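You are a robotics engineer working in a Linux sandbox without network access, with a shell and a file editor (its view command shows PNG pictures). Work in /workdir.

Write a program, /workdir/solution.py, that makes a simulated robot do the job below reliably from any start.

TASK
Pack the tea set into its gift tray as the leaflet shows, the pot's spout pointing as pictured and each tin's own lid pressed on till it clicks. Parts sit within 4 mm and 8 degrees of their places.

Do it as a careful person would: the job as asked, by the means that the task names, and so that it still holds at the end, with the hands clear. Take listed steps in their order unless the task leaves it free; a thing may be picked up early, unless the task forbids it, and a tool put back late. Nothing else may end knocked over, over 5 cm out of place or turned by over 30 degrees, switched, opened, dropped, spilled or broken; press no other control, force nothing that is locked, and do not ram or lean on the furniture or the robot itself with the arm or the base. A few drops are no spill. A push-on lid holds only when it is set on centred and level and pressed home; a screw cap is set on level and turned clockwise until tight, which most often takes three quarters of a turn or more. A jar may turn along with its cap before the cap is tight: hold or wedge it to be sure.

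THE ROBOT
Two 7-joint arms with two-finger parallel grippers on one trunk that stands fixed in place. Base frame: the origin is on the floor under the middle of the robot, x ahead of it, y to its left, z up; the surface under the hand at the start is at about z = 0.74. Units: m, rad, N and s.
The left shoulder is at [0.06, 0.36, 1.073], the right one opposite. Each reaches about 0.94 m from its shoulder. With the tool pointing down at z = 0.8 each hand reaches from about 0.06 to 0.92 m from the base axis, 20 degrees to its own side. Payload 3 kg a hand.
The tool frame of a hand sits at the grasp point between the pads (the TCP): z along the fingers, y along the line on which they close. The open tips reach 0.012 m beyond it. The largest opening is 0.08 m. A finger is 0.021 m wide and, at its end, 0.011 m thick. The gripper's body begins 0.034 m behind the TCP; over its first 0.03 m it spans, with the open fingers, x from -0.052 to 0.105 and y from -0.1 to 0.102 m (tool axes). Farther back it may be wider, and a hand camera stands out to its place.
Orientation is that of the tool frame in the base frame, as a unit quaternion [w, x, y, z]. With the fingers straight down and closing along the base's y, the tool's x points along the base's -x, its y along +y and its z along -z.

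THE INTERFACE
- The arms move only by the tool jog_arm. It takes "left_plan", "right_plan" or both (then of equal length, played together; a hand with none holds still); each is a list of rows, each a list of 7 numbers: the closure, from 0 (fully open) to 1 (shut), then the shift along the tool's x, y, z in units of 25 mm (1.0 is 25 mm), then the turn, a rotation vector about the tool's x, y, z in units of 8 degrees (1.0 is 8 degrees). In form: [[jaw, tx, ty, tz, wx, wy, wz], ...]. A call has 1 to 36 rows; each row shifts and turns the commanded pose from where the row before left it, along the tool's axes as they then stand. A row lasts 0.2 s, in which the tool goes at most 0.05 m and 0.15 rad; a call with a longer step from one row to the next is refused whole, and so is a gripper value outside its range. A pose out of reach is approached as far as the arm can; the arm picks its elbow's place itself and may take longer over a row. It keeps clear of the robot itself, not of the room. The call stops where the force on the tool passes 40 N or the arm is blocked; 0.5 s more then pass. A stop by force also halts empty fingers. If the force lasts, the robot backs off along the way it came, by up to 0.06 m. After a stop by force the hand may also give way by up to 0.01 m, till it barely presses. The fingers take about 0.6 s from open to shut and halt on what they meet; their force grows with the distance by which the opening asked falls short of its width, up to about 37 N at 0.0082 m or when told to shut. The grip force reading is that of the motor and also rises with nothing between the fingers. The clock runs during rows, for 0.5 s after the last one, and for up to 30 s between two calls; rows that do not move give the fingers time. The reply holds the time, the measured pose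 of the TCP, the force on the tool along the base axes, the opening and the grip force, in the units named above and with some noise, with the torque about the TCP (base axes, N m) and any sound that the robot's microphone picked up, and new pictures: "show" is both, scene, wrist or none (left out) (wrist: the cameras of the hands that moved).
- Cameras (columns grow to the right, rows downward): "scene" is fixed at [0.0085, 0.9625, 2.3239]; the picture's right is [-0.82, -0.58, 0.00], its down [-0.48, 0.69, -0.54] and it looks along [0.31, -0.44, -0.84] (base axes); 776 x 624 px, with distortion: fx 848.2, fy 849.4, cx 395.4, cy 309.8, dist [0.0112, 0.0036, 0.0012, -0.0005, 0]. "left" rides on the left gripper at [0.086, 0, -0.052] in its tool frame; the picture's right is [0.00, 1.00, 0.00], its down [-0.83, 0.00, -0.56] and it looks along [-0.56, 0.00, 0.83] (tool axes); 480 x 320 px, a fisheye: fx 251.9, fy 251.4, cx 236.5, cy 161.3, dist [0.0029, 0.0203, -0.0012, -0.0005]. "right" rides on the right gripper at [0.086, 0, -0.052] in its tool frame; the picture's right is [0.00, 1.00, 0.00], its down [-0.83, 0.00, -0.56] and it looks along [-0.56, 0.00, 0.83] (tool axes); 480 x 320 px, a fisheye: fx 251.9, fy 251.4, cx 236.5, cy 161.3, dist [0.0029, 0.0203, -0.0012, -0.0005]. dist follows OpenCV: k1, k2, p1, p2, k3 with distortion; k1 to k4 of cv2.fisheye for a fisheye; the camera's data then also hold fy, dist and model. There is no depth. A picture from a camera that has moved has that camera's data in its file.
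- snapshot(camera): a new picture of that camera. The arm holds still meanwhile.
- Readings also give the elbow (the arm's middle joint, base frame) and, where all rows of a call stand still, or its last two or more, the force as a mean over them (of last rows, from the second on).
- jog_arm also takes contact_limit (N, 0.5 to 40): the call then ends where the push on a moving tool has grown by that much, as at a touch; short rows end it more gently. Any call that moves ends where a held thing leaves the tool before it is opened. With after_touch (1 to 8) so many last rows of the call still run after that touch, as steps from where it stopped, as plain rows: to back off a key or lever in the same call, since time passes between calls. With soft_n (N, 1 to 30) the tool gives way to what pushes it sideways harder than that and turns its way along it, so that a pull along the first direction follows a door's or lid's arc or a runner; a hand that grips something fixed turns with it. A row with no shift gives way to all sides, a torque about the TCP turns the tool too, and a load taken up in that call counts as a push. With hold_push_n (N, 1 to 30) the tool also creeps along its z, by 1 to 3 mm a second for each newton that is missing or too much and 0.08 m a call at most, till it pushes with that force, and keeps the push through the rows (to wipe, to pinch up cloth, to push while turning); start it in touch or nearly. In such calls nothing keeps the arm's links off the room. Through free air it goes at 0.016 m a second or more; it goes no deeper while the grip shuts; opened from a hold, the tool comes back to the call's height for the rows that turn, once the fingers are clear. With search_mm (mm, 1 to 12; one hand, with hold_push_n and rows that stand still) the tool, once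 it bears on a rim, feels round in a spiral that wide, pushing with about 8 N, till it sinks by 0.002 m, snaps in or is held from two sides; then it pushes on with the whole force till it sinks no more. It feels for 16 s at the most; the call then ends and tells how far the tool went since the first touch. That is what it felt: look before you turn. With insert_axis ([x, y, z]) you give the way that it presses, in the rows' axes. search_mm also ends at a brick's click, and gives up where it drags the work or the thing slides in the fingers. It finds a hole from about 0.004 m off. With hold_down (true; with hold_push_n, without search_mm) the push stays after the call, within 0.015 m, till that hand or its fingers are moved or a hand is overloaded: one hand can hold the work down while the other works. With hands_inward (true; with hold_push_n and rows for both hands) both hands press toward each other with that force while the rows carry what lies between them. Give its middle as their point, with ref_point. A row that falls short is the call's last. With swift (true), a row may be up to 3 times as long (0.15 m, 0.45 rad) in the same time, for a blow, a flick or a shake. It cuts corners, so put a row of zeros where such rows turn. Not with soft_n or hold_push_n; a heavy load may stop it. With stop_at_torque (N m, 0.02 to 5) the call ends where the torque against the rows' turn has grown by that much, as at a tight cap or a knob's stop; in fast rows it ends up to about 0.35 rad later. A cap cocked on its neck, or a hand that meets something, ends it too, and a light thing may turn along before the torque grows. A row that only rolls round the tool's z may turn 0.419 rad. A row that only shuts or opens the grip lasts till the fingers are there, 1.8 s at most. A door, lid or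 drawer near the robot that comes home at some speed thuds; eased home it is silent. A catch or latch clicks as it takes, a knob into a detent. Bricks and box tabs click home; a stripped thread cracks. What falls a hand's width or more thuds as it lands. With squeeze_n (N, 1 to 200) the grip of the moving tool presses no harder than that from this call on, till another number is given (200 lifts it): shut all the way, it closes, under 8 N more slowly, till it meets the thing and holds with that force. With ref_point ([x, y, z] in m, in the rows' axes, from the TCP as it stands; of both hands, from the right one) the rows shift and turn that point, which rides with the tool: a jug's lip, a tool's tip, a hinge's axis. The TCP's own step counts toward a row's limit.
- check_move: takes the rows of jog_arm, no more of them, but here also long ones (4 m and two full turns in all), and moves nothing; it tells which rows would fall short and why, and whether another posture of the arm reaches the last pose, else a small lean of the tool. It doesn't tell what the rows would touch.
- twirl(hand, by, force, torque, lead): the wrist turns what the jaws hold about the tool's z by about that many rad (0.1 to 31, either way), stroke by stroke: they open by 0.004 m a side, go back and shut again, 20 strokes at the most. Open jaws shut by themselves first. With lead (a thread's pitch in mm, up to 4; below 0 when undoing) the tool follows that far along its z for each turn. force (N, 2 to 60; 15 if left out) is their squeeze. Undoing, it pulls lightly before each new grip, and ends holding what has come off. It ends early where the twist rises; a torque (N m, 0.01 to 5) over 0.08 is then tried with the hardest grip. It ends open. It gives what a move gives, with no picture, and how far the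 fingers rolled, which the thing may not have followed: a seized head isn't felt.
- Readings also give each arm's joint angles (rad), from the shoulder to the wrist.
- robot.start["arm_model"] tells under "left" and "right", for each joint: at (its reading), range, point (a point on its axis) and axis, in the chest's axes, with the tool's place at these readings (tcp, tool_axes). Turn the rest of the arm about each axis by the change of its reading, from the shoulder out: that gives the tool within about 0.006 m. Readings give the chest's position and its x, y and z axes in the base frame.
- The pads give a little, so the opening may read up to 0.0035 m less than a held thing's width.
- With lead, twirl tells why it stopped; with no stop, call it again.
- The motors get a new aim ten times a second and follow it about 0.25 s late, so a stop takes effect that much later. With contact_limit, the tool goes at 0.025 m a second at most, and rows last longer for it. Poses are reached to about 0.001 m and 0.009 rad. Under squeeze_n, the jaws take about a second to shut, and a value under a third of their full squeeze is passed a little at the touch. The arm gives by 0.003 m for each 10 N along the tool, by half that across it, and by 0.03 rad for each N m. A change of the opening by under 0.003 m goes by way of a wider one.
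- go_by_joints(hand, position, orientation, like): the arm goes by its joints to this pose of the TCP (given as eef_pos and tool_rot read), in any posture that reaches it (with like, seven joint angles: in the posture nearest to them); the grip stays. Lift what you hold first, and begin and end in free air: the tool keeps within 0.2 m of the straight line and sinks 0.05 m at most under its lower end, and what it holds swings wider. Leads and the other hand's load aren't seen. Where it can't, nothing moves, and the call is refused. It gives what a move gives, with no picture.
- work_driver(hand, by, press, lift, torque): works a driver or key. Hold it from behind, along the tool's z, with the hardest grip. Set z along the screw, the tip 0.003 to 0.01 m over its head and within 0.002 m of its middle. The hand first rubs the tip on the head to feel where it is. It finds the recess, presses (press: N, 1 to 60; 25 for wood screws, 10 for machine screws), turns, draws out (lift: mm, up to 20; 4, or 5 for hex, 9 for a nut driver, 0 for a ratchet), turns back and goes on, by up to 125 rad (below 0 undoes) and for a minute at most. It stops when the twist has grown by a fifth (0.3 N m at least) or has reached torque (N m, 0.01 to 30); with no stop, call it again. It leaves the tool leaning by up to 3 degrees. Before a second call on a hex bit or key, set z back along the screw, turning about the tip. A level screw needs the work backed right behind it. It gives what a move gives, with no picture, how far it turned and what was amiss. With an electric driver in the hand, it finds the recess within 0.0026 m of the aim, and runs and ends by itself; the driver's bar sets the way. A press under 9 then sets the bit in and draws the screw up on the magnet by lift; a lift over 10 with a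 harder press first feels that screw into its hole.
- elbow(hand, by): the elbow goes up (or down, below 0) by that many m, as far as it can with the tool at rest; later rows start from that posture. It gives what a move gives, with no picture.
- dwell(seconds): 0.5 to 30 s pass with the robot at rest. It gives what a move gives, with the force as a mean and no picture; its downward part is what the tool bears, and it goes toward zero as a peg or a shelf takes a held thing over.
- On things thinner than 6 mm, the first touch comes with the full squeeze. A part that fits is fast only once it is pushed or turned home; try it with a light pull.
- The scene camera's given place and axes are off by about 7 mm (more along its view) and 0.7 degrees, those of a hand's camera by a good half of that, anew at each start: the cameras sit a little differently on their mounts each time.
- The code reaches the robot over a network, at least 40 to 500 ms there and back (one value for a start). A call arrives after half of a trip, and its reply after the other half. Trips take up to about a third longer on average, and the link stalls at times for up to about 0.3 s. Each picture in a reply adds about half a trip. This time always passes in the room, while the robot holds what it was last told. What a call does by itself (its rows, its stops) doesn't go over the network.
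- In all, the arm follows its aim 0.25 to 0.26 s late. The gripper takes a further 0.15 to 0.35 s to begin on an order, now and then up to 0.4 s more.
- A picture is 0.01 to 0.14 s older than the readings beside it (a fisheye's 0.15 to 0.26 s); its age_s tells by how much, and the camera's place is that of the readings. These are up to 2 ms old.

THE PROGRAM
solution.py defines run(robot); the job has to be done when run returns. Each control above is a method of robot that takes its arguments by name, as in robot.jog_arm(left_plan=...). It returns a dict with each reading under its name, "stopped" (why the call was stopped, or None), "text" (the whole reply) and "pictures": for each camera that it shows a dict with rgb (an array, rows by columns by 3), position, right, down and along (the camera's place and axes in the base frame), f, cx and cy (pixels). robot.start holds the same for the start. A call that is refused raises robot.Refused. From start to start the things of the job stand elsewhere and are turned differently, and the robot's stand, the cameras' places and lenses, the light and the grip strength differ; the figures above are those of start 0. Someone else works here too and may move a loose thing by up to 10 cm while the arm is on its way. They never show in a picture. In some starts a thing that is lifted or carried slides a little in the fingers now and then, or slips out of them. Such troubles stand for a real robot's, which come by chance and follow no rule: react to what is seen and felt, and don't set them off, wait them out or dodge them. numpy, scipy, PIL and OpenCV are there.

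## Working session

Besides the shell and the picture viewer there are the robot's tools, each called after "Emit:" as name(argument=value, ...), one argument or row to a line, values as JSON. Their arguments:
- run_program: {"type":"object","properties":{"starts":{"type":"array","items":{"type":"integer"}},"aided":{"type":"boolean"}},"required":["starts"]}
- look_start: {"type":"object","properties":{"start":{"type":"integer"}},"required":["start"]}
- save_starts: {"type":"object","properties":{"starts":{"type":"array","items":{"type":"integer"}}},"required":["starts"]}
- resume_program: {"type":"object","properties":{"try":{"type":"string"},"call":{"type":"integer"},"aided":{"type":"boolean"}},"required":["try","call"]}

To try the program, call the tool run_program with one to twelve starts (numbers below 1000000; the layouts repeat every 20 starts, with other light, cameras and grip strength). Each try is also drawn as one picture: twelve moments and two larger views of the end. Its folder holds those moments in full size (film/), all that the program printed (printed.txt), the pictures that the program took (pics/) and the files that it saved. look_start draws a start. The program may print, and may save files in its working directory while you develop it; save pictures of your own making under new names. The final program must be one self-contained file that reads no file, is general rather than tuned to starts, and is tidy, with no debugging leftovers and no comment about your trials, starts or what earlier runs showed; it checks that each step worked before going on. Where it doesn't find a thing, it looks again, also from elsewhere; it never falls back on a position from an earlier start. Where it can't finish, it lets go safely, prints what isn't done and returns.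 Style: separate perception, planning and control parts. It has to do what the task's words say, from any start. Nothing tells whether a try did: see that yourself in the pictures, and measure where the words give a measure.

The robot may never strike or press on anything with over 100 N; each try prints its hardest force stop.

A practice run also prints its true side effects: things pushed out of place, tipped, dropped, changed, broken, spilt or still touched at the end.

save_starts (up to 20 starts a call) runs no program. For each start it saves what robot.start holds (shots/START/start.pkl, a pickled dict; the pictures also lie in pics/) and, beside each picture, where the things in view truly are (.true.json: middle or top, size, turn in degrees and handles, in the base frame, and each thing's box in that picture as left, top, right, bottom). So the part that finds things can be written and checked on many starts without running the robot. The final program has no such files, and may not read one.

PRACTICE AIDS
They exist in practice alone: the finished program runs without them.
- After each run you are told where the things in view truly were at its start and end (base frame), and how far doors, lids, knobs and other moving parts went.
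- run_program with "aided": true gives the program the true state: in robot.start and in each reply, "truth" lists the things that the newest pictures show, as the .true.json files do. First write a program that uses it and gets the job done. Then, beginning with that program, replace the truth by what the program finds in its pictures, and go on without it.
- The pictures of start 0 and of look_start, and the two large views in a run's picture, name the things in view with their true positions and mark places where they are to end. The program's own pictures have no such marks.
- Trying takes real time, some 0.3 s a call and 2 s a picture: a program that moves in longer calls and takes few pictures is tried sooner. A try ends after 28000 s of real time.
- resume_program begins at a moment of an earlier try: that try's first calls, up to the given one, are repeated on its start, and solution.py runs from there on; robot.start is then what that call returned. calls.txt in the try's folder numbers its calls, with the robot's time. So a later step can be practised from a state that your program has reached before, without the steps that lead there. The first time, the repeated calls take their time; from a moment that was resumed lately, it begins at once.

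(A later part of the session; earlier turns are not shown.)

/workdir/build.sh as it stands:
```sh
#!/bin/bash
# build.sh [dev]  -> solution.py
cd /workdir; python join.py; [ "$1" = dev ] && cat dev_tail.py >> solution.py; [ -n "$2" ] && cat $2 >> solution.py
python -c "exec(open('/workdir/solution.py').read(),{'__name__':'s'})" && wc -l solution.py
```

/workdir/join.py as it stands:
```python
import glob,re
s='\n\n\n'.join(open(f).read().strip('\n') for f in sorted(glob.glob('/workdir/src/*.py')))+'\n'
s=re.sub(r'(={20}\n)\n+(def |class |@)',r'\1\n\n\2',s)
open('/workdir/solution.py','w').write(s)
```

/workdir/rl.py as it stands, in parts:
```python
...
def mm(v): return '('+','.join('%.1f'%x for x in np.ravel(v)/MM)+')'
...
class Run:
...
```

Emit:
run_program(
  starts=[604,607,611,615],
  aided=true,
)

```text
start 604: the program ran to its end; ended at 494 s after 290 calls; force stops 0; side effects: none; picture: runs/021_start604/film.png
truly, at the start (base frame, m): green tasting cup middle [0.599, 0.493, 0.769], turned -35.0 degrees; white tasting cup middle [0.424, 0.593, 0.769], turned -176.0 degrees; blue tasting cup middle [0.729, 0.425, 0.769], turned -175.0 degrees; blue tasting cup middle [0.512, 0.56, 0.769], turned 57.0 degrees; white tasting cup middle [0.519, 0.441, 0.769], turned 66.0 degrees; green tasting cup middle [0.685, 0.584, 0.769], turned 155.0 degrees; small clay pot middle [0.522, -0.144, 0.774], turned 0.0 degrees; small clay pot lid middle [0.759, 0.075, 0.764], turned -42.0 degrees; cream sharing jug middle [0.761, 0.526, 0.778], turned -145.0 degrees; small red tin middle [0.526, -0.225, 0.762], turned 92.0 degrees; small green tin middle [0.748, 0.005, 0.774], turned 101.0 degrees; small black tin middle [0.609, -0.082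, 0.774], turned -104.0 degrees; bamboo leaf scoop middle [0.717, 0.213, 0.759], turned -99.0 degrees; clay tortoise middle [0.746, 0.341, 0.768], turned -69.0 degrees; red tin lid middle [0.687, -0.24, 0.747], turned -143.0 degrees; green tin lid middle [0.618, -0.239, 0.747], turned -88.0 degrees
truly, at the end (base frame, m): green tasting cup middle [0.599, 0.493, 0.769], turned -35.0 degrees; white tasting cup middle [0.424, 0.593, 0.769], turned -176.0 degrees; blue tasting cup middle [0.512, 0.56, 0.769], turned 57.0 degrees; white tasting cup middle [0.519, 0.441, 0.769], turned 66.0 degrees; small clay pot middle [0.601, 0.32, 0.781], turned -91.0 degrees; small clay pot lid middle [0.759, 0.075, 0.764], turned -42.0 degrees; cream sharing jug middle [0.608, 0.227, 0.785], turned -92.0 degrees; small red tin middle [0.526, -0.225, 0.762], turned 92.0 degrees; small green tin middle [0.748, 0.005, 0.774], turned 101.0 degrees; small black tin middle [0.609, -0.082, 0.774], turned -104.0 degrees; bamboo leaf scoop middle [0.54, 0.107, 0.772], turned -90.0 degrees; clay tortoise middle [0.507, -0.068, 0.768], turned -89.0 degrees; red tin lid middle [0.687, -0.24, 0.747], turned -143.0 degrees; green tin lid middle [0.618, -0.239, 0.747], turned -88.0 degrees; black tin lid middle [0.774, -0.201, 0.753], turned 114.0 degrees
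DRAG (-36.0,0.0,0.0) err(-4.1,1.4,-0.6) tilt 0/0 yaw 0
laid True 13 (-49.7,135.0,-12.3)
DRAG (25.0,0.1,0.0) err(2.9,1.7,-0.1) tilt 0/0 yaw 0
scoop packed True
laid False 15 (98.1,-4.8,0.6)
scoop packed True
Not packed: lid of the pot, red tin, green tin, black tin, lid of the red tin, lid of the green tin, lid of the black tin, scoop, tortoise, cup 1 (green), cup 2 (white), cup 3 (blue), cup 4 (blue), cup 5 (white), cup 6 (green)
 603 end: cpu 71 s, 71 views

start 607: the program ran to its end; ended at 642 s after 336 calls; force stops 0; side effects: none; picture: runs/021_start607/film.png
truly, at the start (base frame, m): green tasting cup middle [0.447, 0.333, 0.769], turned -90.0 degrees; white tasting cup middle [0.336, 0.455, 0.769], turned 140.0 degrees; blue tasting cup middle [0.663, 0.45, 0.769], turned 169.0 degrees; blue tasting cup middle [0.607, 0.318, 0.769], turned -16.0 degrees; white tasting cup middle [0.323, 0.284, 0.769], turned 176.0 degrees; green tasting cup middle [0.483, 0.403, 0.769], turned -149.0 degrees; small clay pot middle [0.414, -0.319, 0.774], turned -53.0 degrees; small clay pot lid middle [0.644, -0.102, 0.764], turned -10.0 degrees; cream sharing jug middle [0.554, 0.406, 0.778], turned 88.0 degrees; small red tin middle [0.504, -0.244, 0.774], turned 79.0 degrees; small green tin middle [0.685, -0.3, 0.762], turned 82.0 degrees; small black tin middle [0.632, -0.386, 0.762], turned -45.0 degrees; bamboo leaf scoop middle [0.605, 0.095, 0.759], turned 101.0 degrees; clay tortoise middle [0.332, 0.369, 0.768], turned -30.0 degrees; red tin lid middle [0.609, -0.283, 0.759], turned -88.0 degrees; green tin lid middle [0.438, -0.197, 0.759], turned -90.0 degrees
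truly, at the end (base frame, m): blue tasting cup middle [0.663, 0.45, 0.769], turned 169.0 degrees; small clay pot lid middle [0.644, -0.102, 0.764], turned -10.0 degrees; cream sharing jug middle [0.509, 0.076, 0.785], turned -87.0 degrees; small red tin middle [0.504, -0.244, 0.774], turned 79.0 degrees; small green tin middle [0.685, -0.3, 0.762], turned 82.0 degrees; small black tin middle [0.632, -0.386, 0.762], turned -45.0 degrees; bamboo leaf scoop middle [0.44, -0.043, 0.772], turned 90.0 degrees; red tin lid middle [0.609, -0.283, 0.759], turned -88.0 degrees; green tin lid middle [0.438, -0.197, 0.759], turned -90.0 degrees; black tin lid middle [0.504, -0.379, 0.747], turned 85.0 degrees; blue napkin middle [0.432, -0.567, 0.754]
DRAG (-36.0,0.0,0.0) err(-17.1,-0.5,-0.8) tilt 0/0 yaw 0
laid True 11 (-128.4,132.7,-12.3)
scoop packed True
laid False 9 (97.7,-4.7,0.6)
scoop packed True
Not packed: lid of the pot, red tin, green tin, black tin, lid of the red tin, lid of the green tin, lid of the black tin, scoop, tortoise, cup 1 (green), cup 2 (white), cup 3 (blue), cup 4 (blue), cup 5 (white), cup 6 (green)
 693 end: cpu 65 s, 92 views

start 611: the program ran to its end; ended at 554 s after 327 calls; force stops 0; side effects: none; picture: runs/021_start611/film.png
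truly, at the start (base frame, m): green tasting cup middle [0.544, 0.446, 0.769], turned -101.0 degrees; white tasting cup middle [0.397, 0.407, 0.769], turned 8.0 degrees; blue tasting cup middle [0.385, 0.54, 0.769], turned 131.0 degrees; blue tasting cup middle [0.317, 0.448, 0.769], turned -148.0 degrees; white tasting cup middle [0.291, 0.552, 0.769], turned 129.0 degrees; green tasting cup middle [0.462, 0.543, 0.769], turned 4.0 degrees; small clay pot middle [0.315, -0.135, 0.774], turned -65.0 degrees; small clay pot lid middle [0.56, 0.076, 0.764], turned 176.0 degrees; cream sharing jug middle [0.55, 0.544, 0.778], turned 6.0 degrees; small red tin middle [0.553, -0.051, 0.774], turned -55.0 degrees; small green tin middle [0.583, -0.131, 0.774], turned -5.0 degrees; small black tin middle [0.452, -0.087, 0.774], turned 60.0 degrees; bamboo leaf scoop middle [0.59, 0.218, 0.759], turned -83.0 degrees; clay tortoise middle [0.634, 0.463, 0.762], turned 127.0 degrees; red tin lid middle [0.628, -0.195, 0.754], turned 110.0 degrees; green tin lid middle [0.359, -0.263, 0.755], turned 4.0 degrees
truly, at the end (base frame, m): green tasting cup middle [0.544, 0.446, 0.769], turned -101.0 degrees; white tasting cup middle [0.397, 0.407, 0.769], turned 8.0 degrees; blue tasting cup middle [0.385, 0.54, 0.769], turned 131.0 degrees; blue tasting cup middle [0.317, 0.448, 0.769], turned -148.0 degrees; white tasting cup middle [0.291, 0.552, 0.769], turned 129.0 degrees; green tasting cup middle [0.462, 0.543, 0.769], turned 4.0 degrees; small clay pot middle [0.453, 0.271, 0.781], turned -89.0 degrees; small clay pot lid middle [0.56, 0.076, 0.764], turned 176.0 degrees; cream sharing jug middle [0.459, 0.177, 0.785], turned -90.0 degrees; small red tin middle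 [0.553, -0.051, 0.774], turned -55.0 degrees; small green tin middle [0.583, -0.131, 0.774], turned -5.0 degrees; small black tin middle [0.452, -0.087, 0.774], turned 60.0 degrees; bamboo leaf scoop middle [0.389, 0.058, 0.772], turned 90.0 degrees; clay tortoise middle [0.634, 0.463, 0.762], turned 127.0 degrees; red tin lid middle [0.628, -0.195, 0.754], turned 109.0 degrees; green tin lid middle [0.359, -0.263, 0.755], turned 5.0 degrees
DRAG (-36.0,-0.1,0.0) err(-3.7,-0.5,-0.1) tilt 0/0 yaw 0
laid True 7 (-129.7,136.0,-12.3)
DRAG (25.0,0.1,0.0) err(2.0,-0.3,0.0) tilt 0/0 yaw 0
scoop packed True
DRAG (-0.0,36.0,0.0) err(0.1,13.3,-0.6) tilt 0/0 yaw 1
laid True 8 (229.6,-40.2,-12.3)
scoop packed True
Not packed: lid of the pot, red tin, green tin, black tin, lid of the red tin, lid of the green tin, lid of the black tin, scoop, tortoise, cup 1 (green), cup 2 (white), cup 3 (blue), cup 4 (blue), cup 5 (white), cup 6 (green)
 668 end: cpu 76 s, 80 views

start 615: the program ran to its end; ended at 178 s after 98 calls; force stops 0; side effects: none; picture: runs/021_start615/film.png
truly, at the start (base frame, m): green tasting cup middle [0.717, 0.424, 0.769], turned -139.0 degrees; white tasting cup middle [0.437, 0.407, 0.769], turned 40.0 degrees; blue tasting cup middle [0.629, 0.333, 0.769], turned -90.0 degrees; blue tasting cup middle [0.587, 0.451, 0.769], turned -49.0 degrees; white tasting cup middle [0.435, 0.32, 0.769], turned -145.0 degrees; green tasting cup middle [0.539, 0.339, 0.769], turned 43.0 degrees; small clay pot middle [0.426, -0.319, 0.774], turned 112.0 degrees; small clay pot lid middle [0.513, -0.214, 0.764], turned -108.0 degrees; cream sharing jug middle [0.707, 0.192, 0.778], turned -179.0 degrees; small red tin middle [0.533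, -0.35, 0.774], turned -99.0 degrees; small green tin middle [0.884, -0.418, 0.759], turned -41.0 degrees; small black tin middle [0.61, -0.173, 0.774], turned 22.0 degrees; bamboo leaf scoop middle [0.749, 0.039, 0.759], turned -89.0 degrees; clay tortoise middle [0.706, 0.296, 0.768], turned -150.0 degrees; red tin lid middle [0.446, -0.186, 0.759], turned 2.0 degrees; green tin lid middle [0.594, -0.386, 0.747], turned -163.0 degrees
truly, at the end (base frame, m): green tasting cup middle [0.717, 0.424, 0.769], turned -139.0 degrees; white tasting cup middle [0.437, 0.407, 0.769], turned 40.0 degrees; blue tasting cup middle [0.629, 0.333, 0.769], turned -90.0 degrees; blue tasting cup middle [0.587, 0.451, 0.769], turned -49.0 degrees; white tasting cup middle [0.435, 0.32, 0.769], turned -145.0 degrees; green tasting cup middle [0.539, 0.339, 0.769], turned 43.0 degrees; small clay pot middle [0.426, -0.319, 0.774], turned 112.0 degrees; small clay pot lid middle [0.513, -0.214, 0.764], turned -108.0 degrees; cream sharing jug middle [0.707, 0.192, 0.778], turned -179.0 degrees; small red tin middle [0.533, -0.35, 0.774], turned -99.0 degrees; small green tin middle [0.884, -0.418, 0.759], turned -41.0 degrees; small black tin middle [0.61, -0.173, 0.774], turned 22.0 degrees; bamboo leaf scoop middle [0.703, 0.102, 0.759], turned -84.0 degrees; clay tortoise middle [0.706, 0.296, 0.768], turned -150.0 degrees; red tin lid middle [0.446, -0.186, 0.759], turned 2.0 degrees; green tin lid middle [0.594, -0.386, 0.747], turned -163.0 degrees
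Stopping: the scoop may no longer be where it was
Not packed: pot, lid of the pot, jug, red tin, green tin, black tin, lid of the red tin, lid of the green tin, lid of the black tin, scoop, tortoise, cup 1 (green), cup 2 (white), cup 3 (blue), cup 4 (blue), cup 5 (white), cup 6 (green)
 207 end: cpu 28 s, 31 views
```

```bash
cd /workdir && for s in 604 607 611; do echo == $s; grep -A7 "   DRAG" runs/021_start$s/dev.txt | grep  "DRAG\|feel\|TRUTH\|after\|refit scoop" | cut -c1-170; done; python - <<'E'
from rl import *
r=Run('021_start607')
for t,c,h,p,j,el,w in r.L['joints']:
    if 380<t<420 and p[2,3]<.8: print('%.0f'%t,h,mm(p[:3,3]),p[:3,2].round(3),p[:3,1].round(3))
E
```

```text
== 604
 231    DRAG left (-36.0,0.0,0.0)
 235    refit scoop v36 0.83 moved (-0.3,0.2,0.1) tilt 0 err(0.3,0.6,-0.6) tilt 0/0 yaw 0
 240    feel touched True miss (-1.0,-1.1,9.5) F [0.1, -0.7, 0.0]
 246    feel touched False miss (1.6,-0.2,2.3) F [1.2, -0.2, 3.8]
 249    after drag err(-4.1,1.4,-0.6) tilt 0/0 yaw 0
 459    DRAG left (25.0,0.1,0.0)
 473    refit scoop v56 0.72 moved (0.2,-0.1,0.0) tilt 0 err(1.0,0.9,-0.1) tilt 0/0 yaw 0
 477    feel touched True miss (0.8,0.2,9.0) F [0.5, 0.8, 0.8]
 482    TRUTH moved bamboo leaf scoop [0.684 0.254 0.759] [0.701, 0.252, 0.759]
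 482    feel touched True miss (-6.1,-0.3,1.3) F [-0.4, -0.3, 0.2]
 486    after drag err(2.9,1.7,-0.1) tilt 0/0 yaw 0
== 607
 400    DRAG right (-36.0,0.0,0.0)
 407    refit scoop v67 0.81 moved (-0.5,-0.3,0.1) tilt 0 err(-1.0,0.2,-0.8) tilt 0/0 yaw 0
 412    feel touched True miss (-1.0,-0.9,9.2) F [-0.4, 1.0, 0.7]
 419    feel touched False miss (-0.1,0.3,-0.5) F [0.6, 0.2, 0.8]
 423    after drag err(-17.1,-0.5,-0.8) tilt 0/0 yaw 0
== 611
 274    DRAG right (-36.0,-0.1,0.0)
 280    refit scoop v42 0.80 moved (-0.5,-0.3,0.0) tilt 0 err(0.5,-0.0,-0.1) tilt 0/0 yaw 0
 285    feel touched True miss (-0.2,0.9,9.4) F [0.1, 0.2, 0.6]
 292    feel touched False miss (1.8,-0.4,2.4) F [4.6, -1.0, 6.3]
 296    after drag err(-3.7,-0.5,-0.1) tilt 0/0 yaw 0
 436    DRAG left (25.0,0.1,0.0)
 447    refit scoop v56 0.75 moved (-0.0,-0.1,0.1) tilt 0 err(-0.4,-0.8,0.0) tilt 0/0 yaw 0
 452    feel touched True miss (1.5,-0.6,9.8) F [0.2, -0.4, -0.4]
 455    TRUTH moved bamboo leaf scoop [0.534 0.285 0.759] [0.555, 0.286, 0.759]
 455    feel touched False miss (-1.6,0.4,1.8) F [-2.8, -0.6, 1.9]
 460    after drag err(2.0,-0.3,0.0) tilt 0/0 yaw 0
 604    DRAG right (-0.0,36.0,0.0)
 611    refit scoop v73 0.78 moved (-0.2,0.2,0.1) tilt 0 err(0.5,1.2,-0.6) tilt 0/0 yaw -0
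 618    feel touched True miss (-0.4,0.5,10.1) F [0.5, -0.6, -0.1]
 622    feel touched True miss (-0.4,-21.9,1.4) F [-0.7, 0.0, -0.6]
 626    after drag err(0.1,13.3,-0.6) tilt 0/0 yaw 1
412 right (613.6,182.3,773.3) [ 0.31  0.   -0.95] [ 0.01 -1.    0.  ]
419 right (577.5,182.6,772.8) [ 0.31  0.   -0.95] [ 0.01 -1.    0.  ]
```

```bash
cd /workdir && ls runs/021_start611 runs/021_start611/film | head -40; ./build.sh && python lint.py && python t7.py 0 1 2 3 4 5 6 7 8 9 > t7a_2.txt & cd /workdir; sleep 3; python t7.py 10 11 12 13 14 15 16 17 18 19 > t7b_2.txt; wait; diff <(cat t7a_new.txt t7b_new.txt | cut -d' ' -f1,3- | sort -n) <(cat t7a_2.txt t7b_2.txt | cut -d' ' -f1,3- | sort -n) && echo same
```

```text
runs/021_start611:
calls.txt
dev.txt
film
film.png
log.pkl
pics
printed.txt
sheet0.png
solution.py

runs/021_start611/film:
00_0s.png
01_22s.png
02_54s.png
03_77s.png
04_115s.png
05_151s.png
06_195s.png
07_248s.png
08_313s.png
09_368s.png
10_457s.png
11_554s.png
2632 solution.py
unused local material_shares layer
unused local material_shares layer
unused local colour_map layer
unused local colour_map layer
18c18
< 17 L-pot:l(7>-5) ~redT:r(34>-31)t89>24 L-redT:r(-10>-10)[g7/4] L-greenT:r[g7/4] L-blackT:r[g7/3] ~scoop:l(-20>-20)[g3/7]t0>0 scoop:l[g7/4]
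---
> 17 L-pot:l(7>-5) ~scoop:lt0>0 ~redT:r(-14>51)t89>24 L-redT:r(-10>-10)[g7/4] L-greenT:r[g7/4] L-blackT:r[g7/3] scoop:r[g7/4]
```

```bash
cd /workdir && rm -rf src_bak10 && cp -r src src_bak10 && cp solution.py final_v1.py && grep -c "" solution.py && grep -n "truth\|open(\|pickle\|import " solution.py
```

```text
2632
9:import itertools
10:from collections import Counter
11:from contextlib import suppress
12:from dataclasses import dataclass, field
13:from functools import cached_property
15:import cv2
16:import numpy as np
17:from scipy import ndimage
18:from scipy.linalg import block_diag
19:from scipy.spatial import ConvexHull
20:from scipy.spatial.transform import Rotation
```

Emit:
run_program(
  starts=[700,701,702,703,704,705,706,707,708,709],
)

```text
start 700: the program ran to its end; ended at 2146 s after 1495 calls; force stops 0; side effects: none; picture: runs/022_start700/film.png
truly, at the start (base frame, m): green tasting cup middle [0.704, 0.416, 0.769], turned -173.0 degrees; white tasting cup middle [0.407, 0.551, 0.769], turned -54.0 degrees; blue tasting cup middle [0.661, 0.514, 0.769], turned -26.0 degrees; blue tasting cup middle [0.502, 0.552, 0.769], turned 169.0 degrees; white tasting cup middle [0.446, 0.452, 0.769], turned 158.0 degrees; green tasting cup middle [0.529, 0.406, 0.769], turned 155.0 degrees; small clay pot middle [0.396, -0.211, 0.774], turned 50.0 degrees; small clay pot lid middle [0.709, 0.204, 0.764], turned -6.0 degrees; cream sharing jug middle [0.749, 0.534, 0.766], turned -127.0 degrees; small red tin middle [0.753, -0.212, 0.759], turned 91.0 degrees; small green tin middle [0.694, -0.114, 0.774], turned 150.0 degrees; small black tin middle [0.543, -0.283, 0.762], turned -68.0 degrees; bamboo leaf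 scoop middle [0.688, 0.111, 0.759], turned -91.0 degrees; clay tortoise middle [0.516, 0.484, 0.768], turned 176.0 degrees; red tin lid middle [0.675, -0.036, 0.759], turned -147.0 degrees; green tin lid middle [0.64, -0.194, 0.759], turned 29.0 degrees
truly, at the end (base frame, m): green tasting cup middle [0.425, 0.01, 0.776], turned -173.0 degrees; white tasting cup middle [0.425, 0.068, 0.776], turned -54.0 degrees; blue tasting cup middle [0.425, 0.184, 0.776], turned -26.0 degrees; blue tasting cup middle [0.425, 0.125, 0.776], turned 170.0 degrees; white tasting cup middle [0.425, 0.243, 0.776], turned 157.0 degrees; green tasting cup middle [0.424, 0.298, 0.776], turned 155.0 degrees; small clay pot middle [0.553, 0.271, 0.781], turned -91.0 degrees; small clay pot lid middle [0.553, 0.271, 0.808], turned -5.0 degrees; cream sharing jug middle [0.56, 0.176, 0.785], turned -90.0 degrees; small red tin middle [0.559, 0.113, 0.781], turned -89.0 degrees; small green tin middle [0.559, 0.06, 0.781], turned 87.0 degrees; small black tin middle [0.559, 0.009, 0.781], turned -91.0 degrees; bamboo leaf scoop middle [0.49, 0.057, 0.772], turned -90.0 degrees; clay tortoise middle [0.489, 0.166, 0.775], turned -89.0 degrees; red tin lid middle [0.559, 0.113, 0.802], turned -147.0 degrees; green tin lid middle [0.559, 0.06, 0.802], turned 29.0 degrees
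Setback: the jug is nowhere to be seen
Setback: the jug is nowhere to be seen
Setback: the jug is nowhere to be seen
Setback: the jug is nowhere to be seen
Setback: the jug is nowhere to be seen
Setback: the part has left the fingers
The tea set is packed.

start 701: the program ran to its end; ended at 958 s after 553 calls; force stops 0; side effects: none; picture: runs/022_start701/film.png
truly, at the start (base frame, m): green tasting cup middle [0.508, 0.236, 0.769], turned 104.0 degrees; white tasting cup middle [0.414, 0.351, 0.769], turned -170.0 degrees; blue tasting cup middle [0.663, 0.094, 0.769], turned -136.0 degrees; blue tasting cup middle [0.735, 0.411, 0.758], turned -86.0 degrees; white tasting cup middle [0.391, 0.254, 0.769], turned -80.0 degrees; green tasting cup middle [0.578, 0.257, 0.769], turned -88.0 degrees; small clay pot middle [0.421, -0.264, 0.774], turned 160.0 degrees; small clay pot lid middle [0.709, -0.136, 0.764], turned -78.0 degrees; cream sharing jug middle [0.653, 0.254, 0.778], turned 81.0 degrees; small red tin middle [0.568, -0.284, 0.774], turned -105.0 degrees; small green tin middle [0.691, -0.254, 0.774], turned -11.0 degrees; small black tin middle [0.687, -0.429, 0.767], turned -95.0 degrees; bamboo leaf scoop middle [0.696, -0.039, 0.759], turned -117.0 degrees; clay tortoise middle [0.7, 0.329, 0.768], turned -111.0 degrees; red tin lid middle [0.663, -0.359, 0.759], turned 146.0 degrees; green tin lid middle [0.543, -0.42, 0.753], turned 130.0 degrees
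truly, at the end (base frame, m): green tasting cup middle [0.426, -0.14, 0.776], turned 104.0 degrees; white tasting cup middle [0.425, -0.08, 0.776], turned -168.0 degrees; blue tasting cup middle [0.424, 0.035, 0.776], turned -136.0 degrees; blue tasting cup middle [0.426, -0.022, 0.776], turned -33.0 degrees; white tasting cup middle [0.426, 0.093, 0.776], turned -80.0 degrees; green tasting cup middle [0.425, 0.15, 0.776], turned -89.0 degrees; small clay pot middle [0.55, 0.119, 0.781], turned -90.0 degrees; small clay pot lid middle [0.551, 0.12, 0.808], turned -81.0 degrees; cream sharing jug middle [0.558, 0.027, 0.785], turned -90.0 degrees; small red tin middle [0.558, -0.037, 0.781], turned -91.0 degrees; small green tin middle [0.559, -0.088, 0.781], turned -91.0 degrees; small black tin middle [0.56, -0.141, 0.781], turned -92.0 degrees; bamboo leaf scoop middle [0.49, -0.094, 0.772], turned -90.0 degrees; clay tortoise middle [0.487, 0.018, 0.775], turned -89.0 degrees; red tin lid middle [0.558, -0.037, 0.802], turned 146.0 degrees; green tin lid middle [0.559, -0.088, 0.802], turned 155.0 degrees
The tea set is packed.

start 702: the program ran to its end; ended at 1150 s after 633 calls; force stops 0; side effects: none; picture: runs/022_start702/film.png
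truly, at the start (base frame, m): green tasting cup middle [0.556, 0.457, 0.769], turned 117.0 degrees; white tasting cup middle [0.305, 0.579, 0.769], turned 87.0 degrees; blue tasting cup middle [0.485, 0.533, 0.769], turned -96.0 degrees; blue tasting cup middle [0.389, 0.597, 0.769], turned 14.0 degrees; white tasting cup middle [0.32, 0.512, 0.769], turned 84.0 degrees; green tasting cup middle [0.636, 0.542, 0.757], turned 130.0 degrees; small clay pot middle [0.328, -0.111, 0.774], turned 169.0 degrees; small clay pot lid middle [0.61, 0.195, 0.764], turned 9.0 degrees; cream sharing jug middle [0.56, 0.56, 0.778], turned -90.0 degrees; small red tin middle [0.421, -0.11, 0.774], turned -114.0 degrees; small green tin middle [0.49, -0.132, 0.774], turned -6.0 degrees; small black tin middle [0.482, -0.247, 0.759], turned 1.0 degrees; bamboo leaf scoop middle [0.56, 0.205, 0.759], turned -90.0 degrees; clay tortoise middle [0.542, 0.34, 0.768], turned -166.0 degrees; red tin lid middle [0.413, -0.21, 0.757], turned -170.0 degrees; green tin lid middle [0.569, -0.161, 0.759], turned -46.0 degrees
truly, at the end (base frame, m): green tasting cup middle [0.325, 0.35, 0.776], turned 116.0 degrees; white tasting cup middle [0.325, 0.118, 0.776], turned 88.0 degrees; blue tasting cup middle [0.325, 0.234, 0.776], turned -116.0 degrees; blue tasting cup middle [0.325, 0.177, 0.776], turned 13.0 degrees; white tasting cup middle [0.326, 0.293, 0.776], turned -36.0 degrees; green tasting cup middle [0.325, 0.06, 0.776], turned 130.0 degrees; small clay pot middle [0.452, 0.321, 0.781], turned -89.0 degrees; small clay pot lid middle [0.452, 0.322, 0.808], turned 9.0 degrees; cream sharing jug middle [0.46, 0.226, 0.785], turned -90.0 degrees; small red tin middle [0.459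, 0.163, 0.781], turned -88.0 degrees; small green tin middle [0.459, 0.112, 0.781], turned -92.0 degrees; small black tin middle [0.459, 0.06, 0.781], turned -88.0 degrees; bamboo leaf scoop middle [0.391, 0.106, 0.772], turned -90.0 degrees; clay tortoise middle [0.388, 0.218, 0.775], turned -90.0 degrees; red tin lid middle [0.459, 0.163, 0.802], turned -101.0 degrees; green tin lid middle [0.459, 0.112, 0.802], turned -46.0 degrees
Setback: the part has left the fingers
The tea set is packed.

start 703: the program ran to its end; ended at 1022 s after 559 calls; force stops 0; side effects: none; picture: runs/022_start703/film.png
truly, at the start (base frame, m): green tasting cup middle [0.397, 0.287, 0.769], turned -99.0 degrees; white tasting cup middle [0.269, 0.444, 0.769], turned -132.0 degrees; blue tasting cup middle [0.53, 0.333, 0.769], turned 130.0 degrees; blue tasting cup middle [0.445, 0.373, 0.769], turned 179.0 degrees; white tasting cup middle [0.315, 0.333, 0.769], turned -90.0 degrees; green tasting cup middle [0.513, 0.41, 0.769], turned -90.0 degrees; small clay pot middle [0.341, -0.385, 0.766], turned 31.0 degrees; small clay pot lid middle [0.576, -0.125, 0.764], turned -74.0 degrees; cream sharing jug middle [0.608, 0.386, 0.778], turned -159.0 degrees; small red tin middle [0.559, -0.028, 0.774], turned 97.0 degrees; small green tin middle [0.492, -0.379, 0.762], turned -146.0 degrees; small black tin middle [0.348, -0.257, 0.774], turned -81.0 degrees; bamboo leaf scoop middle [0.579, 0.083, 0.759], turned 44.0 degrees; clay tortoise middle [0.594, 0.238, 0.768], turned 171.0 degrees; red tin lid middle [0.571, -0.283, 0.759], turned 8.0 degrees; green tin lid middle [0.585, -0.207, 0.759], turned -53.0 degrees
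truly, at the end (base frame, m): green tasting cup middle [0.326, -0.091, 0.776], turned -98.0 degrees; white tasting cup middle [0.326, -0.031, 0.776], turned 119.0 degrees; blue tasting cup middle [0.325, 0.084, 0.776], turned 130.0 degrees; blue tasting cup middle [0.326, 0.027, 0.776], turned 179.0 degrees; white tasting cup middle [0.326, 0.142, 0.776], turned -140.0 degrees; green tasting cup middle [0.325, 0.2, 0.776], turned -90.0 degrees; small clay pot middle [0.449, 0.172, 0.781], turned -90.0 degrees; small clay pot lid middle [0.45, 0.171, 0.808], turned -74.0 degrees; cream sharing jug middle [0.459, 0.076, 0.785], turned -90.0 degrees; small red tin middle [0.46, 0.013, 0.781], turned 90.0 degrees; small green tin middle [0.46, -0.038, 0.781], turned -92.0 degrees; small black tin middle [0.46, -0.09, 0.781], turned -90.0 degrees; bamboo leaf scoop middle [0.389, -0.044, 0.772], turned 90.0 degrees; clay tortoise middle [0.388, 0.067, 0.775], turned -90.0 degrees; red tin lid middle [0.46, 0.013, 0.802], turned 8.0 degrees; green tin lid middle [0.46, -0.038, 0.802], turned -64.0 degrees
Setback: the fingers did not close on the lid of the green tin as they should
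The tea set is packed.

start 704: the program ran to its end; ended at 1065 s after 645 calls; force stops 0; side effects: none; picture: runs/022_start704/film.png
truly, at the start (base frame, m): green tasting cup middle [0.599, 0.493, 0.769], turned -35.0 degrees; white tasting cup middle [0.424, 0.593, 0.769], turned -176.0 degrees; blue tasting cup middle [0.729, 0.425, 0.769], turned -175.0 degrees; blue tasting cup middle [0.512, 0.56, 0.769], turned 57.0 degrees; white tasting cup middle [0.519, 0.441, 0.769], turned 66.0 degrees; green tasting cup middle [0.685, 0.584, 0.769], turned 155.0 degrees; small clay pot middle [0.522, -0.144, 0.774], turned 0.0 degrees; small clay pot lid middle [0.759, 0.075, 0.764], turned -42.0 degrees; cream sharing jug middle [0.761, 0.526, 0.778], turned -145.0 degrees; small red tin middle [0.526, -0.225, 0.762], turned 92.0 degrees; small green tin middle [0.748, 0.005, 0.774], turned 101.0 degrees; small black tin middle [0.609, -0.082, 0.774], turned -104.0 degrees; bamboo leaf scoop middle [0.717, 0.213, 0.759], turned -99.0 degrees; clay tortoise middle [0.746, 0.341, 0.768], turned -69.0 degrees; red tin lid middle [0.687, -0.24, 0.747], turned -143.0 degrees; green tin lid middle [0.618, -0.239, 0.747], turned -88.0 degrees
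truly, at the end (base frame, m): green tasting cup middle [0.475, 0.351, 0.776], turned -35.0 degrees; white tasting cup middle [0.475, 0.118, 0.776], turned -175.0 degrees; blue tasting cup middle [0.475, 0.176, 0.776], turned -175.0 degrees; blue tasting cup middle [0.474, 0.234, 0.776], turned 36.0 degrees; white tasting cup middle [0.475, 0.292, 0.776], turned 66.0 degrees; green tasting cup middle [0.475, 0.06, 0.776], turned 155.0 degrees; small clay pot middle [0.602, 0.321, 0.781], turned -91.0 degrees; small clay pot lid middle [0.601, 0.322, 0.808], turned -41.0 degrees; cream sharing jug middle [0.609, 0.227, 0.785], turned -91.0 degrees; small red tin middle [0.61, 0.163, 0.781], turned 88.0 degrees; small green tin middle [0.61, 0.112, 0.781], turned 92.0 degrees; small black tin middle [0.608, 0.059, 0.781], turned -87.0 degrees; bamboo leaf scoop middle [0.54, 0.107, 0.772], turned -90.0 degrees; clay tortoise middle [0.538, 0.217, 0.775], turned -89.0 degrees; red tin lid middle [0.61, 0.163, 0.802], turned -143.0 degrees; green tin lid middle [0.61, 0.112, 0.802], turned -87.0 degrees
Setback: the part has left the fingers
Setback: the part has left the fingers
The tea set is packed.

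start 705: the program ran to its end; ended at 1081 s after 575 calls; force stops 0; side effects: none; picture: runs/022_start705/film.png
truly, at the start (base frame, m): green tasting cup middle [0.447, 0.533, 0.769], turned -90.0 degrees; white tasting cup middle [0.338, 0.609, 0.769], turned 87.0 degrees; blue tasting cup middle [0.487, 0.621, 0.769], turned -23.0 degrees; blue tasting cup middle [0.706, 0.578, 0.757], turned 98.0 degrees; white tasting cup middle [0.365, 0.533, 0.769], turned -90.0 degrees; green tasting cup middle [0.595, 0.494, 0.769], turned -18.0 degrees; small clay pot middle [0.326, -0.102, 0.774], turned 102.0 degrees; small clay pot lid middle [0.486, -0.152, 0.764], turned 144.0 degrees; cream sharing jug middle [0.612, 0.64, 0.778], turned 22.0 degrees; small red tin middle [0.632, 0.0, 0.774], turned 46.0 degrees; small green tin middle [0.596, -0.087, 0.774], turned 97.0 degrees; small black tin middle [0.644, 0.161, 0.774], turned -70.0 degrees; bamboo leaf scoop middle [0.647, 0.275, 0.759], turned -112.0 degrees; clay tortoise middle [0.66, 0.502, 0.768], turned -176.0 degrees; red tin lid middle [0.647, -0.147, 0.759], turned 111.0 degrees; green tin lid middle [0.431, -0.078, 0.759], turned 81.0 degrees
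truly, at the end (base frame, m): green tasting cup middle [0.375, 0.109, 0.776], turned -90.0 degrees; white tasting cup middle [0.376, 0.169, 0.776], turned 88.0 degrees; blue tasting cup middle [0.375, 0.285, 0.776], turned -24.0 degrees; blue tasting cup middle [0.375, 0.225, 0.776], turned 97.0 degrees; white tasting cup middle [0.375, 0.341, 0.776], turned -91.0 degrees; green tasting cup middle [0.375, 0.399, 0.776], turned -19.0 degrees; small clay pot middle [0.5, 0.37, 0.781], turned -90.0 degrees; small clay pot lid middle [0.5, 0.369, 0.808], turned 144.0 degrees; cream sharing jug middle [0.508, 0.277, 0.785], turned -91.0 degrees; small red tin middle [0.51, 0.212, 0.781], turned 91.0 degrees; small green tin middle [0.51, 0.161, 0.781], turned 89.0 degrees; small black tin middle [0.509, 0.108, 0.781], turned -92.0 degrees; bamboo leaf scoop middle [0.439, 0.156, 0.772], turned -90.0 degrees; clay tortoise middle [0.438, 0.267, 0.775], turned -90.0 degrees; red tin lid middle [0.51, 0.212, 0.802], turned 110.0 degrees; green tin lid middle [0.51, 0.161, 0.802], turned 80.0 degrees
The tea set is packed.

start 706: the program ran to its end; ended at 1003 s after 560 calls; force stops 0; side effects: none; picture: runs/022_start706/film.png
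truly, at the start (base frame, m): green tasting cup middle [0.422, 0.447, 0.769], turned -3.0 degrees; white tasting cup middle [0.518, 0.464, 0.769], turned 90.0 degrees; blue tasting cup middle [0.704, 0.576, 0.757], turned -117.0 degrees; blue tasting cup middle [0.324, 0.575, 0.769], turned -83.0 degrees; white tasting cup middle [0.326, 0.485, 0.769], turned 24.0 degrees; green tasting cup middle [0.609, 0.558, 0.769], turned -98.0 degrees; small clay pot middle [0.351, -0.082, 0.774], turned -152.0 degrees; small clay pot lid middle [0.637, 0.013, 0.764], turned -128.0 degrees; cream sharing jug middle [0.608, 0.329, 0.778], turned 124.0 degrees; small red tin middle [0.46, -0.086, 0.774], turned -135.0 degrees; small green tin middle [0.589, -0.056, 0.774], turned -82.0 degrees; small black tin middle [0.659, -0.116, 0.774], turned -9.0 degrees; bamboo leaf scoop middle [0.636, 0.156, 0.759], turned -95.0 degrees; clay tortoise middle [0.633, 0.442, 0.768], turned -32.0 degrees; red tin lid middle [0.46, -0.213, 0.755], turned -125.0 degrees; green tin lid middle [0.53, -0.14, 0.759], turned 90.0 degrees
truly, at the end (base frame, m): green tasting cup middle [0.376, 0.35, 0.776], turned -1.0 degrees; white tasting cup middle [0.375, 0.292, 0.776], turned 90.0 degrees; blue tasting cup middle [0.374, 0.175, 0.776], turned -117.0 degrees; blue tasting cup middle [0.375, 0.234, 0.776], turned -83.0 degrees; white tasting cup middle [0.375, 0.119, 0.776], turned -57.0 degrees; small clay pot middle [0.501, 0.319, 0.781], turned -90.0 degrees; small clay pot lid middle [0.501, 0.32, 0.808], turned -128.0 degrees; cream sharing jug middle [0.509, 0.226, 0.785], turned -87.0 degrees; small red tin middle [0.509, 0.163, 0.781], turned -91.0 degrees; small green tin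 middle [0.51, 0.112, 0.781], turned -92.0 degrees; small black tin middle [0.51, 0.06, 0.781], turned -95.0 degrees; bamboo leaf scoop middle [0.44, 0.107, 0.772], turned -90.0 degrees; clay tortoise middle [0.438, 0.217, 0.775], turned -91.0 degrees; red tin lid middle [0.509, 0.163, 0.802], turned -101.0 degrees; green tin lid middle [0.51, 0.112, 0.802], turned 80.0 degrees
The tea set is packed.

start 707: the program ran to its end; ended at 1160 s after 670 calls; force stops 0; side effects: none; picture: runs/022_start707/film.png
truly, at the start (base frame, m): green tasting cup middle [0.447, 0.333, 0.769], turned -90.0 degrees; white tasting cup middle [0.336, 0.455, 0.769], turned 140.0 degrees; blue tasting cup middle [0.663, 0.45, 0.769], turned 169.0 degrees; blue tasting cup middle [0.607, 0.318, 0.769], turned -16.0 degrees; white tasting cup middle [0.323, 0.284, 0.769], turned 176.0 degrees; green tasting cup middle [0.483, 0.403, 0.769], turned -149.0 degrees; small clay pot middle [0.414, -0.319, 0.774], turned -53.0 degrees; small clay pot lid middle [0.644, -0.102, 0.764], turned -10.0 degrees; cream sharing jug middle [0.554, 0.406, 0.778], turned 88.0 degrees; small red tin middle [0.504, -0.244, 0.774], turned 79.0 degrees; small green tin middle [0.685, -0.3, 0.762], turned 82.0 degrees; small black tin middle [0.632, -0.386, 0.762], turned -45.0 degrees; bamboo leaf scoop middle [0.605, 0.095, 0.759], turned 101.0 degrees; clay tortoise middle [0.332, 0.369, 0.768], turned -30.0 degrees; red tin lid middle [0.609, -0.283, 0.759], turned -88.0 degrees; green tin lid middle [0.438, -0.197, 0.759], turned -90.0 degrees
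truly, at the end (base frame, m): green tasting cup middle [0.375, 0.199, 0.776], turned -90.0 degrees; white tasting cup middle [0.376, -0.032, 0.776], turned 70.0 degrees; blue tasting cup middle [0.376, 0.026, 0.776], turned 169.0 degrees; blue tasting cup middle [0.376, 0.084, 0.776], turned -16.0 degrees; white tasting cup middle [0.376, 0.141, 0.776], turned 136.0 degrees; green tasting cup middle [0.374, -0.089, 0.776], turned -149.0 degrees; small clay pot middle [0.503, 0.172, 0.781], turned -90.0 degrees; small clay pot lid middle [0.503, 0.172, 0.808], turned -10.0 degrees; cream sharing jug middle [0.508, 0.077, 0.785], turned -88.0 degrees; small red tin middle [0.509, 0.012, 0.781], turned 88.0 degrees; small green tin middle [0.509, -0.039, 0.781], turned 92.0 degrees; small black tin middle [0.509, -0.09, 0.781], turned -88.0 degrees; bamboo leaf scoop middle [0.44, -0.044, 0.772], turned 90.0 degrees; clay tortoise middle [0.437, 0.066, 0.775], turned -90.0 degrees; red tin lid middle [0.509, 0.012, 0.802], turned -88.0 degrees; green tin lid middle [0.509, -0.039, 0.802], turned -90.0 degrees
The tea set is packed.

start 708: the program ran to its end; ended at 954 s after 553 calls; force stops 0; side effects: none; picture: runs/022_start708/film.png
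truly, at the start (base frame, m): green tasting cup middle [0.601, 0.229, 0.769], turned 179.0 degrees; white tasting cup middle [0.515, 0.365, 0.769], turned -90.0 degrees; blue tasting cup middle [0.666, 0.337, 0.769], turned 29.0 degrees; blue tasting cup middle [0.58, 0.402, 0.769], turned 12.0 degrees; white tasting cup middle [0.5, 0.293, 0.769], turned 102.0 degrees; green tasting cup middle [0.76, 0.346, 0.769], turned 84.0 degrees; small clay pot middle [0.477, -0.361, 0.774], turned 120.0 degrees; small clay pot lid middle [0.676, -0.25, 0.764], turned 119.0 degrees; cream sharing jug middle [0.787, 0.265, 0.778], turned -168.0 degrees; small red tin middle [0.812, -0.364, 0.774], turned 60.0 degrees; small green tin middle [0.797, -0.25, 0.774], turned 150.0 degrees; small black tin middle [0.685, -0.319, 0.774], turned 170.0 degrees; bamboo leaf scoop middle [0.776, -0.008, 0.759], turned 86.0 degrees; clay tortoise middle [0.594, 0.299, 0.768], turned 141.0 degrees; red tin lid middle [0.704, -0.388, 0.759], turned 150.0 degrees; green tin lid middle [0.587, -0.434, 0.747], turned 33.0 degrees
truly, at the end (base frame, m): green tasting cup middle [0.524, 0.15, 0.776], turned 179.0 degrees; white tasting cup middle [0.526, -0.082, 0.776], turned -90.0 degrees; blue tasting cup middle [0.526, 0.034, 0.776], turned 28.0 degrees; blue tasting cup middle [0.526, -0.024, 0.776], turned 12.0 degrees; white tasting cup middle [0.525, 0.091, 0.776], turned 102.0 degrees; green tasting cup middle [0.526, -0.14, 0.776], turned 83.0 degrees; small clay pot middle [0.65, 0.122, 0.781], turned -89.0 degrees; small clay pot lid middle [0.65, 0.122, 0.808], turned 119.0 degrees; cream sharing jug middle [0.659, 0.028, 0.785], turned -91.0 degrees; small red tin middle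 [0.66, -0.036, 0.781], turned 89.0 degrees; small green tin middle [0.66, -0.088, 0.781], turned 88.0 degrees; small black tin middle [0.66, -0.139, 0.781], turned 93.0 degrees; bamboo leaf scoop middle [0.59, -0.094, 0.772], turned 90.0 degrees; clay tortoise middle [0.589, 0.018, 0.775], turned -89.0 degrees; red tin lid middle [0.66, -0.036, 0.802], turned 151.0 degrees; green tin lid middle [0.66, -0.088, 0.802], turned 33.0 degrees
The tea set is packed.

start 709: the program ran to its end; ended at 1077 s after 636 calls; force stops 0; side effects: none; picture: runs/022_start709/film.png
truly, at the start (base frame, m): green tasting cup middle [0.378, 0.29, 0.769], turned 88.0 degrees; white tasting cup middle [0.326, 0.452, 0.769], turned 22.0 degrees; blue tasting cup middle [0.652, 0.447, 0.757], turned 110.0 degrees; blue tasting cup middle [0.471, 0.36, 0.769], turned -39.0 degrees; white tasting cup middle [0.326, 0.364, 0.769], turned -174.0 degrees; green tasting cup middle [0.553, 0.287, 0.769], turned -81.0 degrees; small clay pot middle [0.34, -0.218, 0.774], turned -89.0 degrees; small clay pot lid middle [0.609, -0.062, 0.764], turned 176.0 degrees; cream sharing jug middle [0.577, 0.383, 0.778], turned 52.0 degrees; small red tin middle [0.518, -0.219, 0.774], turned -157.0 degrees; small green tin middle [0.412, -0.405, 0.759], turned 3.0 degrees; small black tin middle [0.271, -0.281, 0.774], turned 48.0 degrees; bamboo leaf scoop middle [0.543, -0.048, 0.759], turned 81.0 degrees; clay tortoise middle [0.475, 0.436, 0.768], turned 69.0 degrees; red tin lid middle [0.354, -0.336, 0.759], turned 87.0 degrees; green tin lid middle [0.562, -0.352, 0.759], turned -172.0 degrees
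truly, at the end (base frame, m): green tasting cup middle [0.325, -0.089, 0.776], turned 89.0 degrees; white tasting cup middle [0.325, -0.031, 0.776], turned -47.0 degrees; blue tasting cup middle [0.325, 0.024, 0.776], turned 110.0 degrees; blue tasting cup middle [0.324, 0.082, 0.776], turned -38.0 degrees; white tasting cup middle [0.324, 0.143, 0.776], turned 125.0 degrees; green tasting cup middle [0.325, 0.2, 0.776], turned -81.0 degrees; small clay pot middle [0.451, 0.171, 0.781], turned -91.0 degrees; small clay pot lid middle [0.451, 0.17, 0.808], turned 176.0 degrees; cream sharing jug middle [0.458, 0.077, 0.785], turned -92.0 degrees; small red tin middle [0.46, 0.013, 0.781], turned -89.0 degrees; small green tin middle [0.46, -0.039, 0.781], turned -89.0 degrees; small black tin middle [0.458, -0.091, 0.781], turned -87.0 degrees; bamboo leaf scoop middle [0.389, -0.044, 0.772], turned 90.0 degrees; clay tortoise middle [0.387, 0.068, 0.775], turned -90.0 degrees; red tin lid middle [0.46, 0.013, 0.802], turned -173.0 degrees; green tin lid middle [0.46, -0.039, 0.802], turned -171.0 degrees
The tea set is packed.
```

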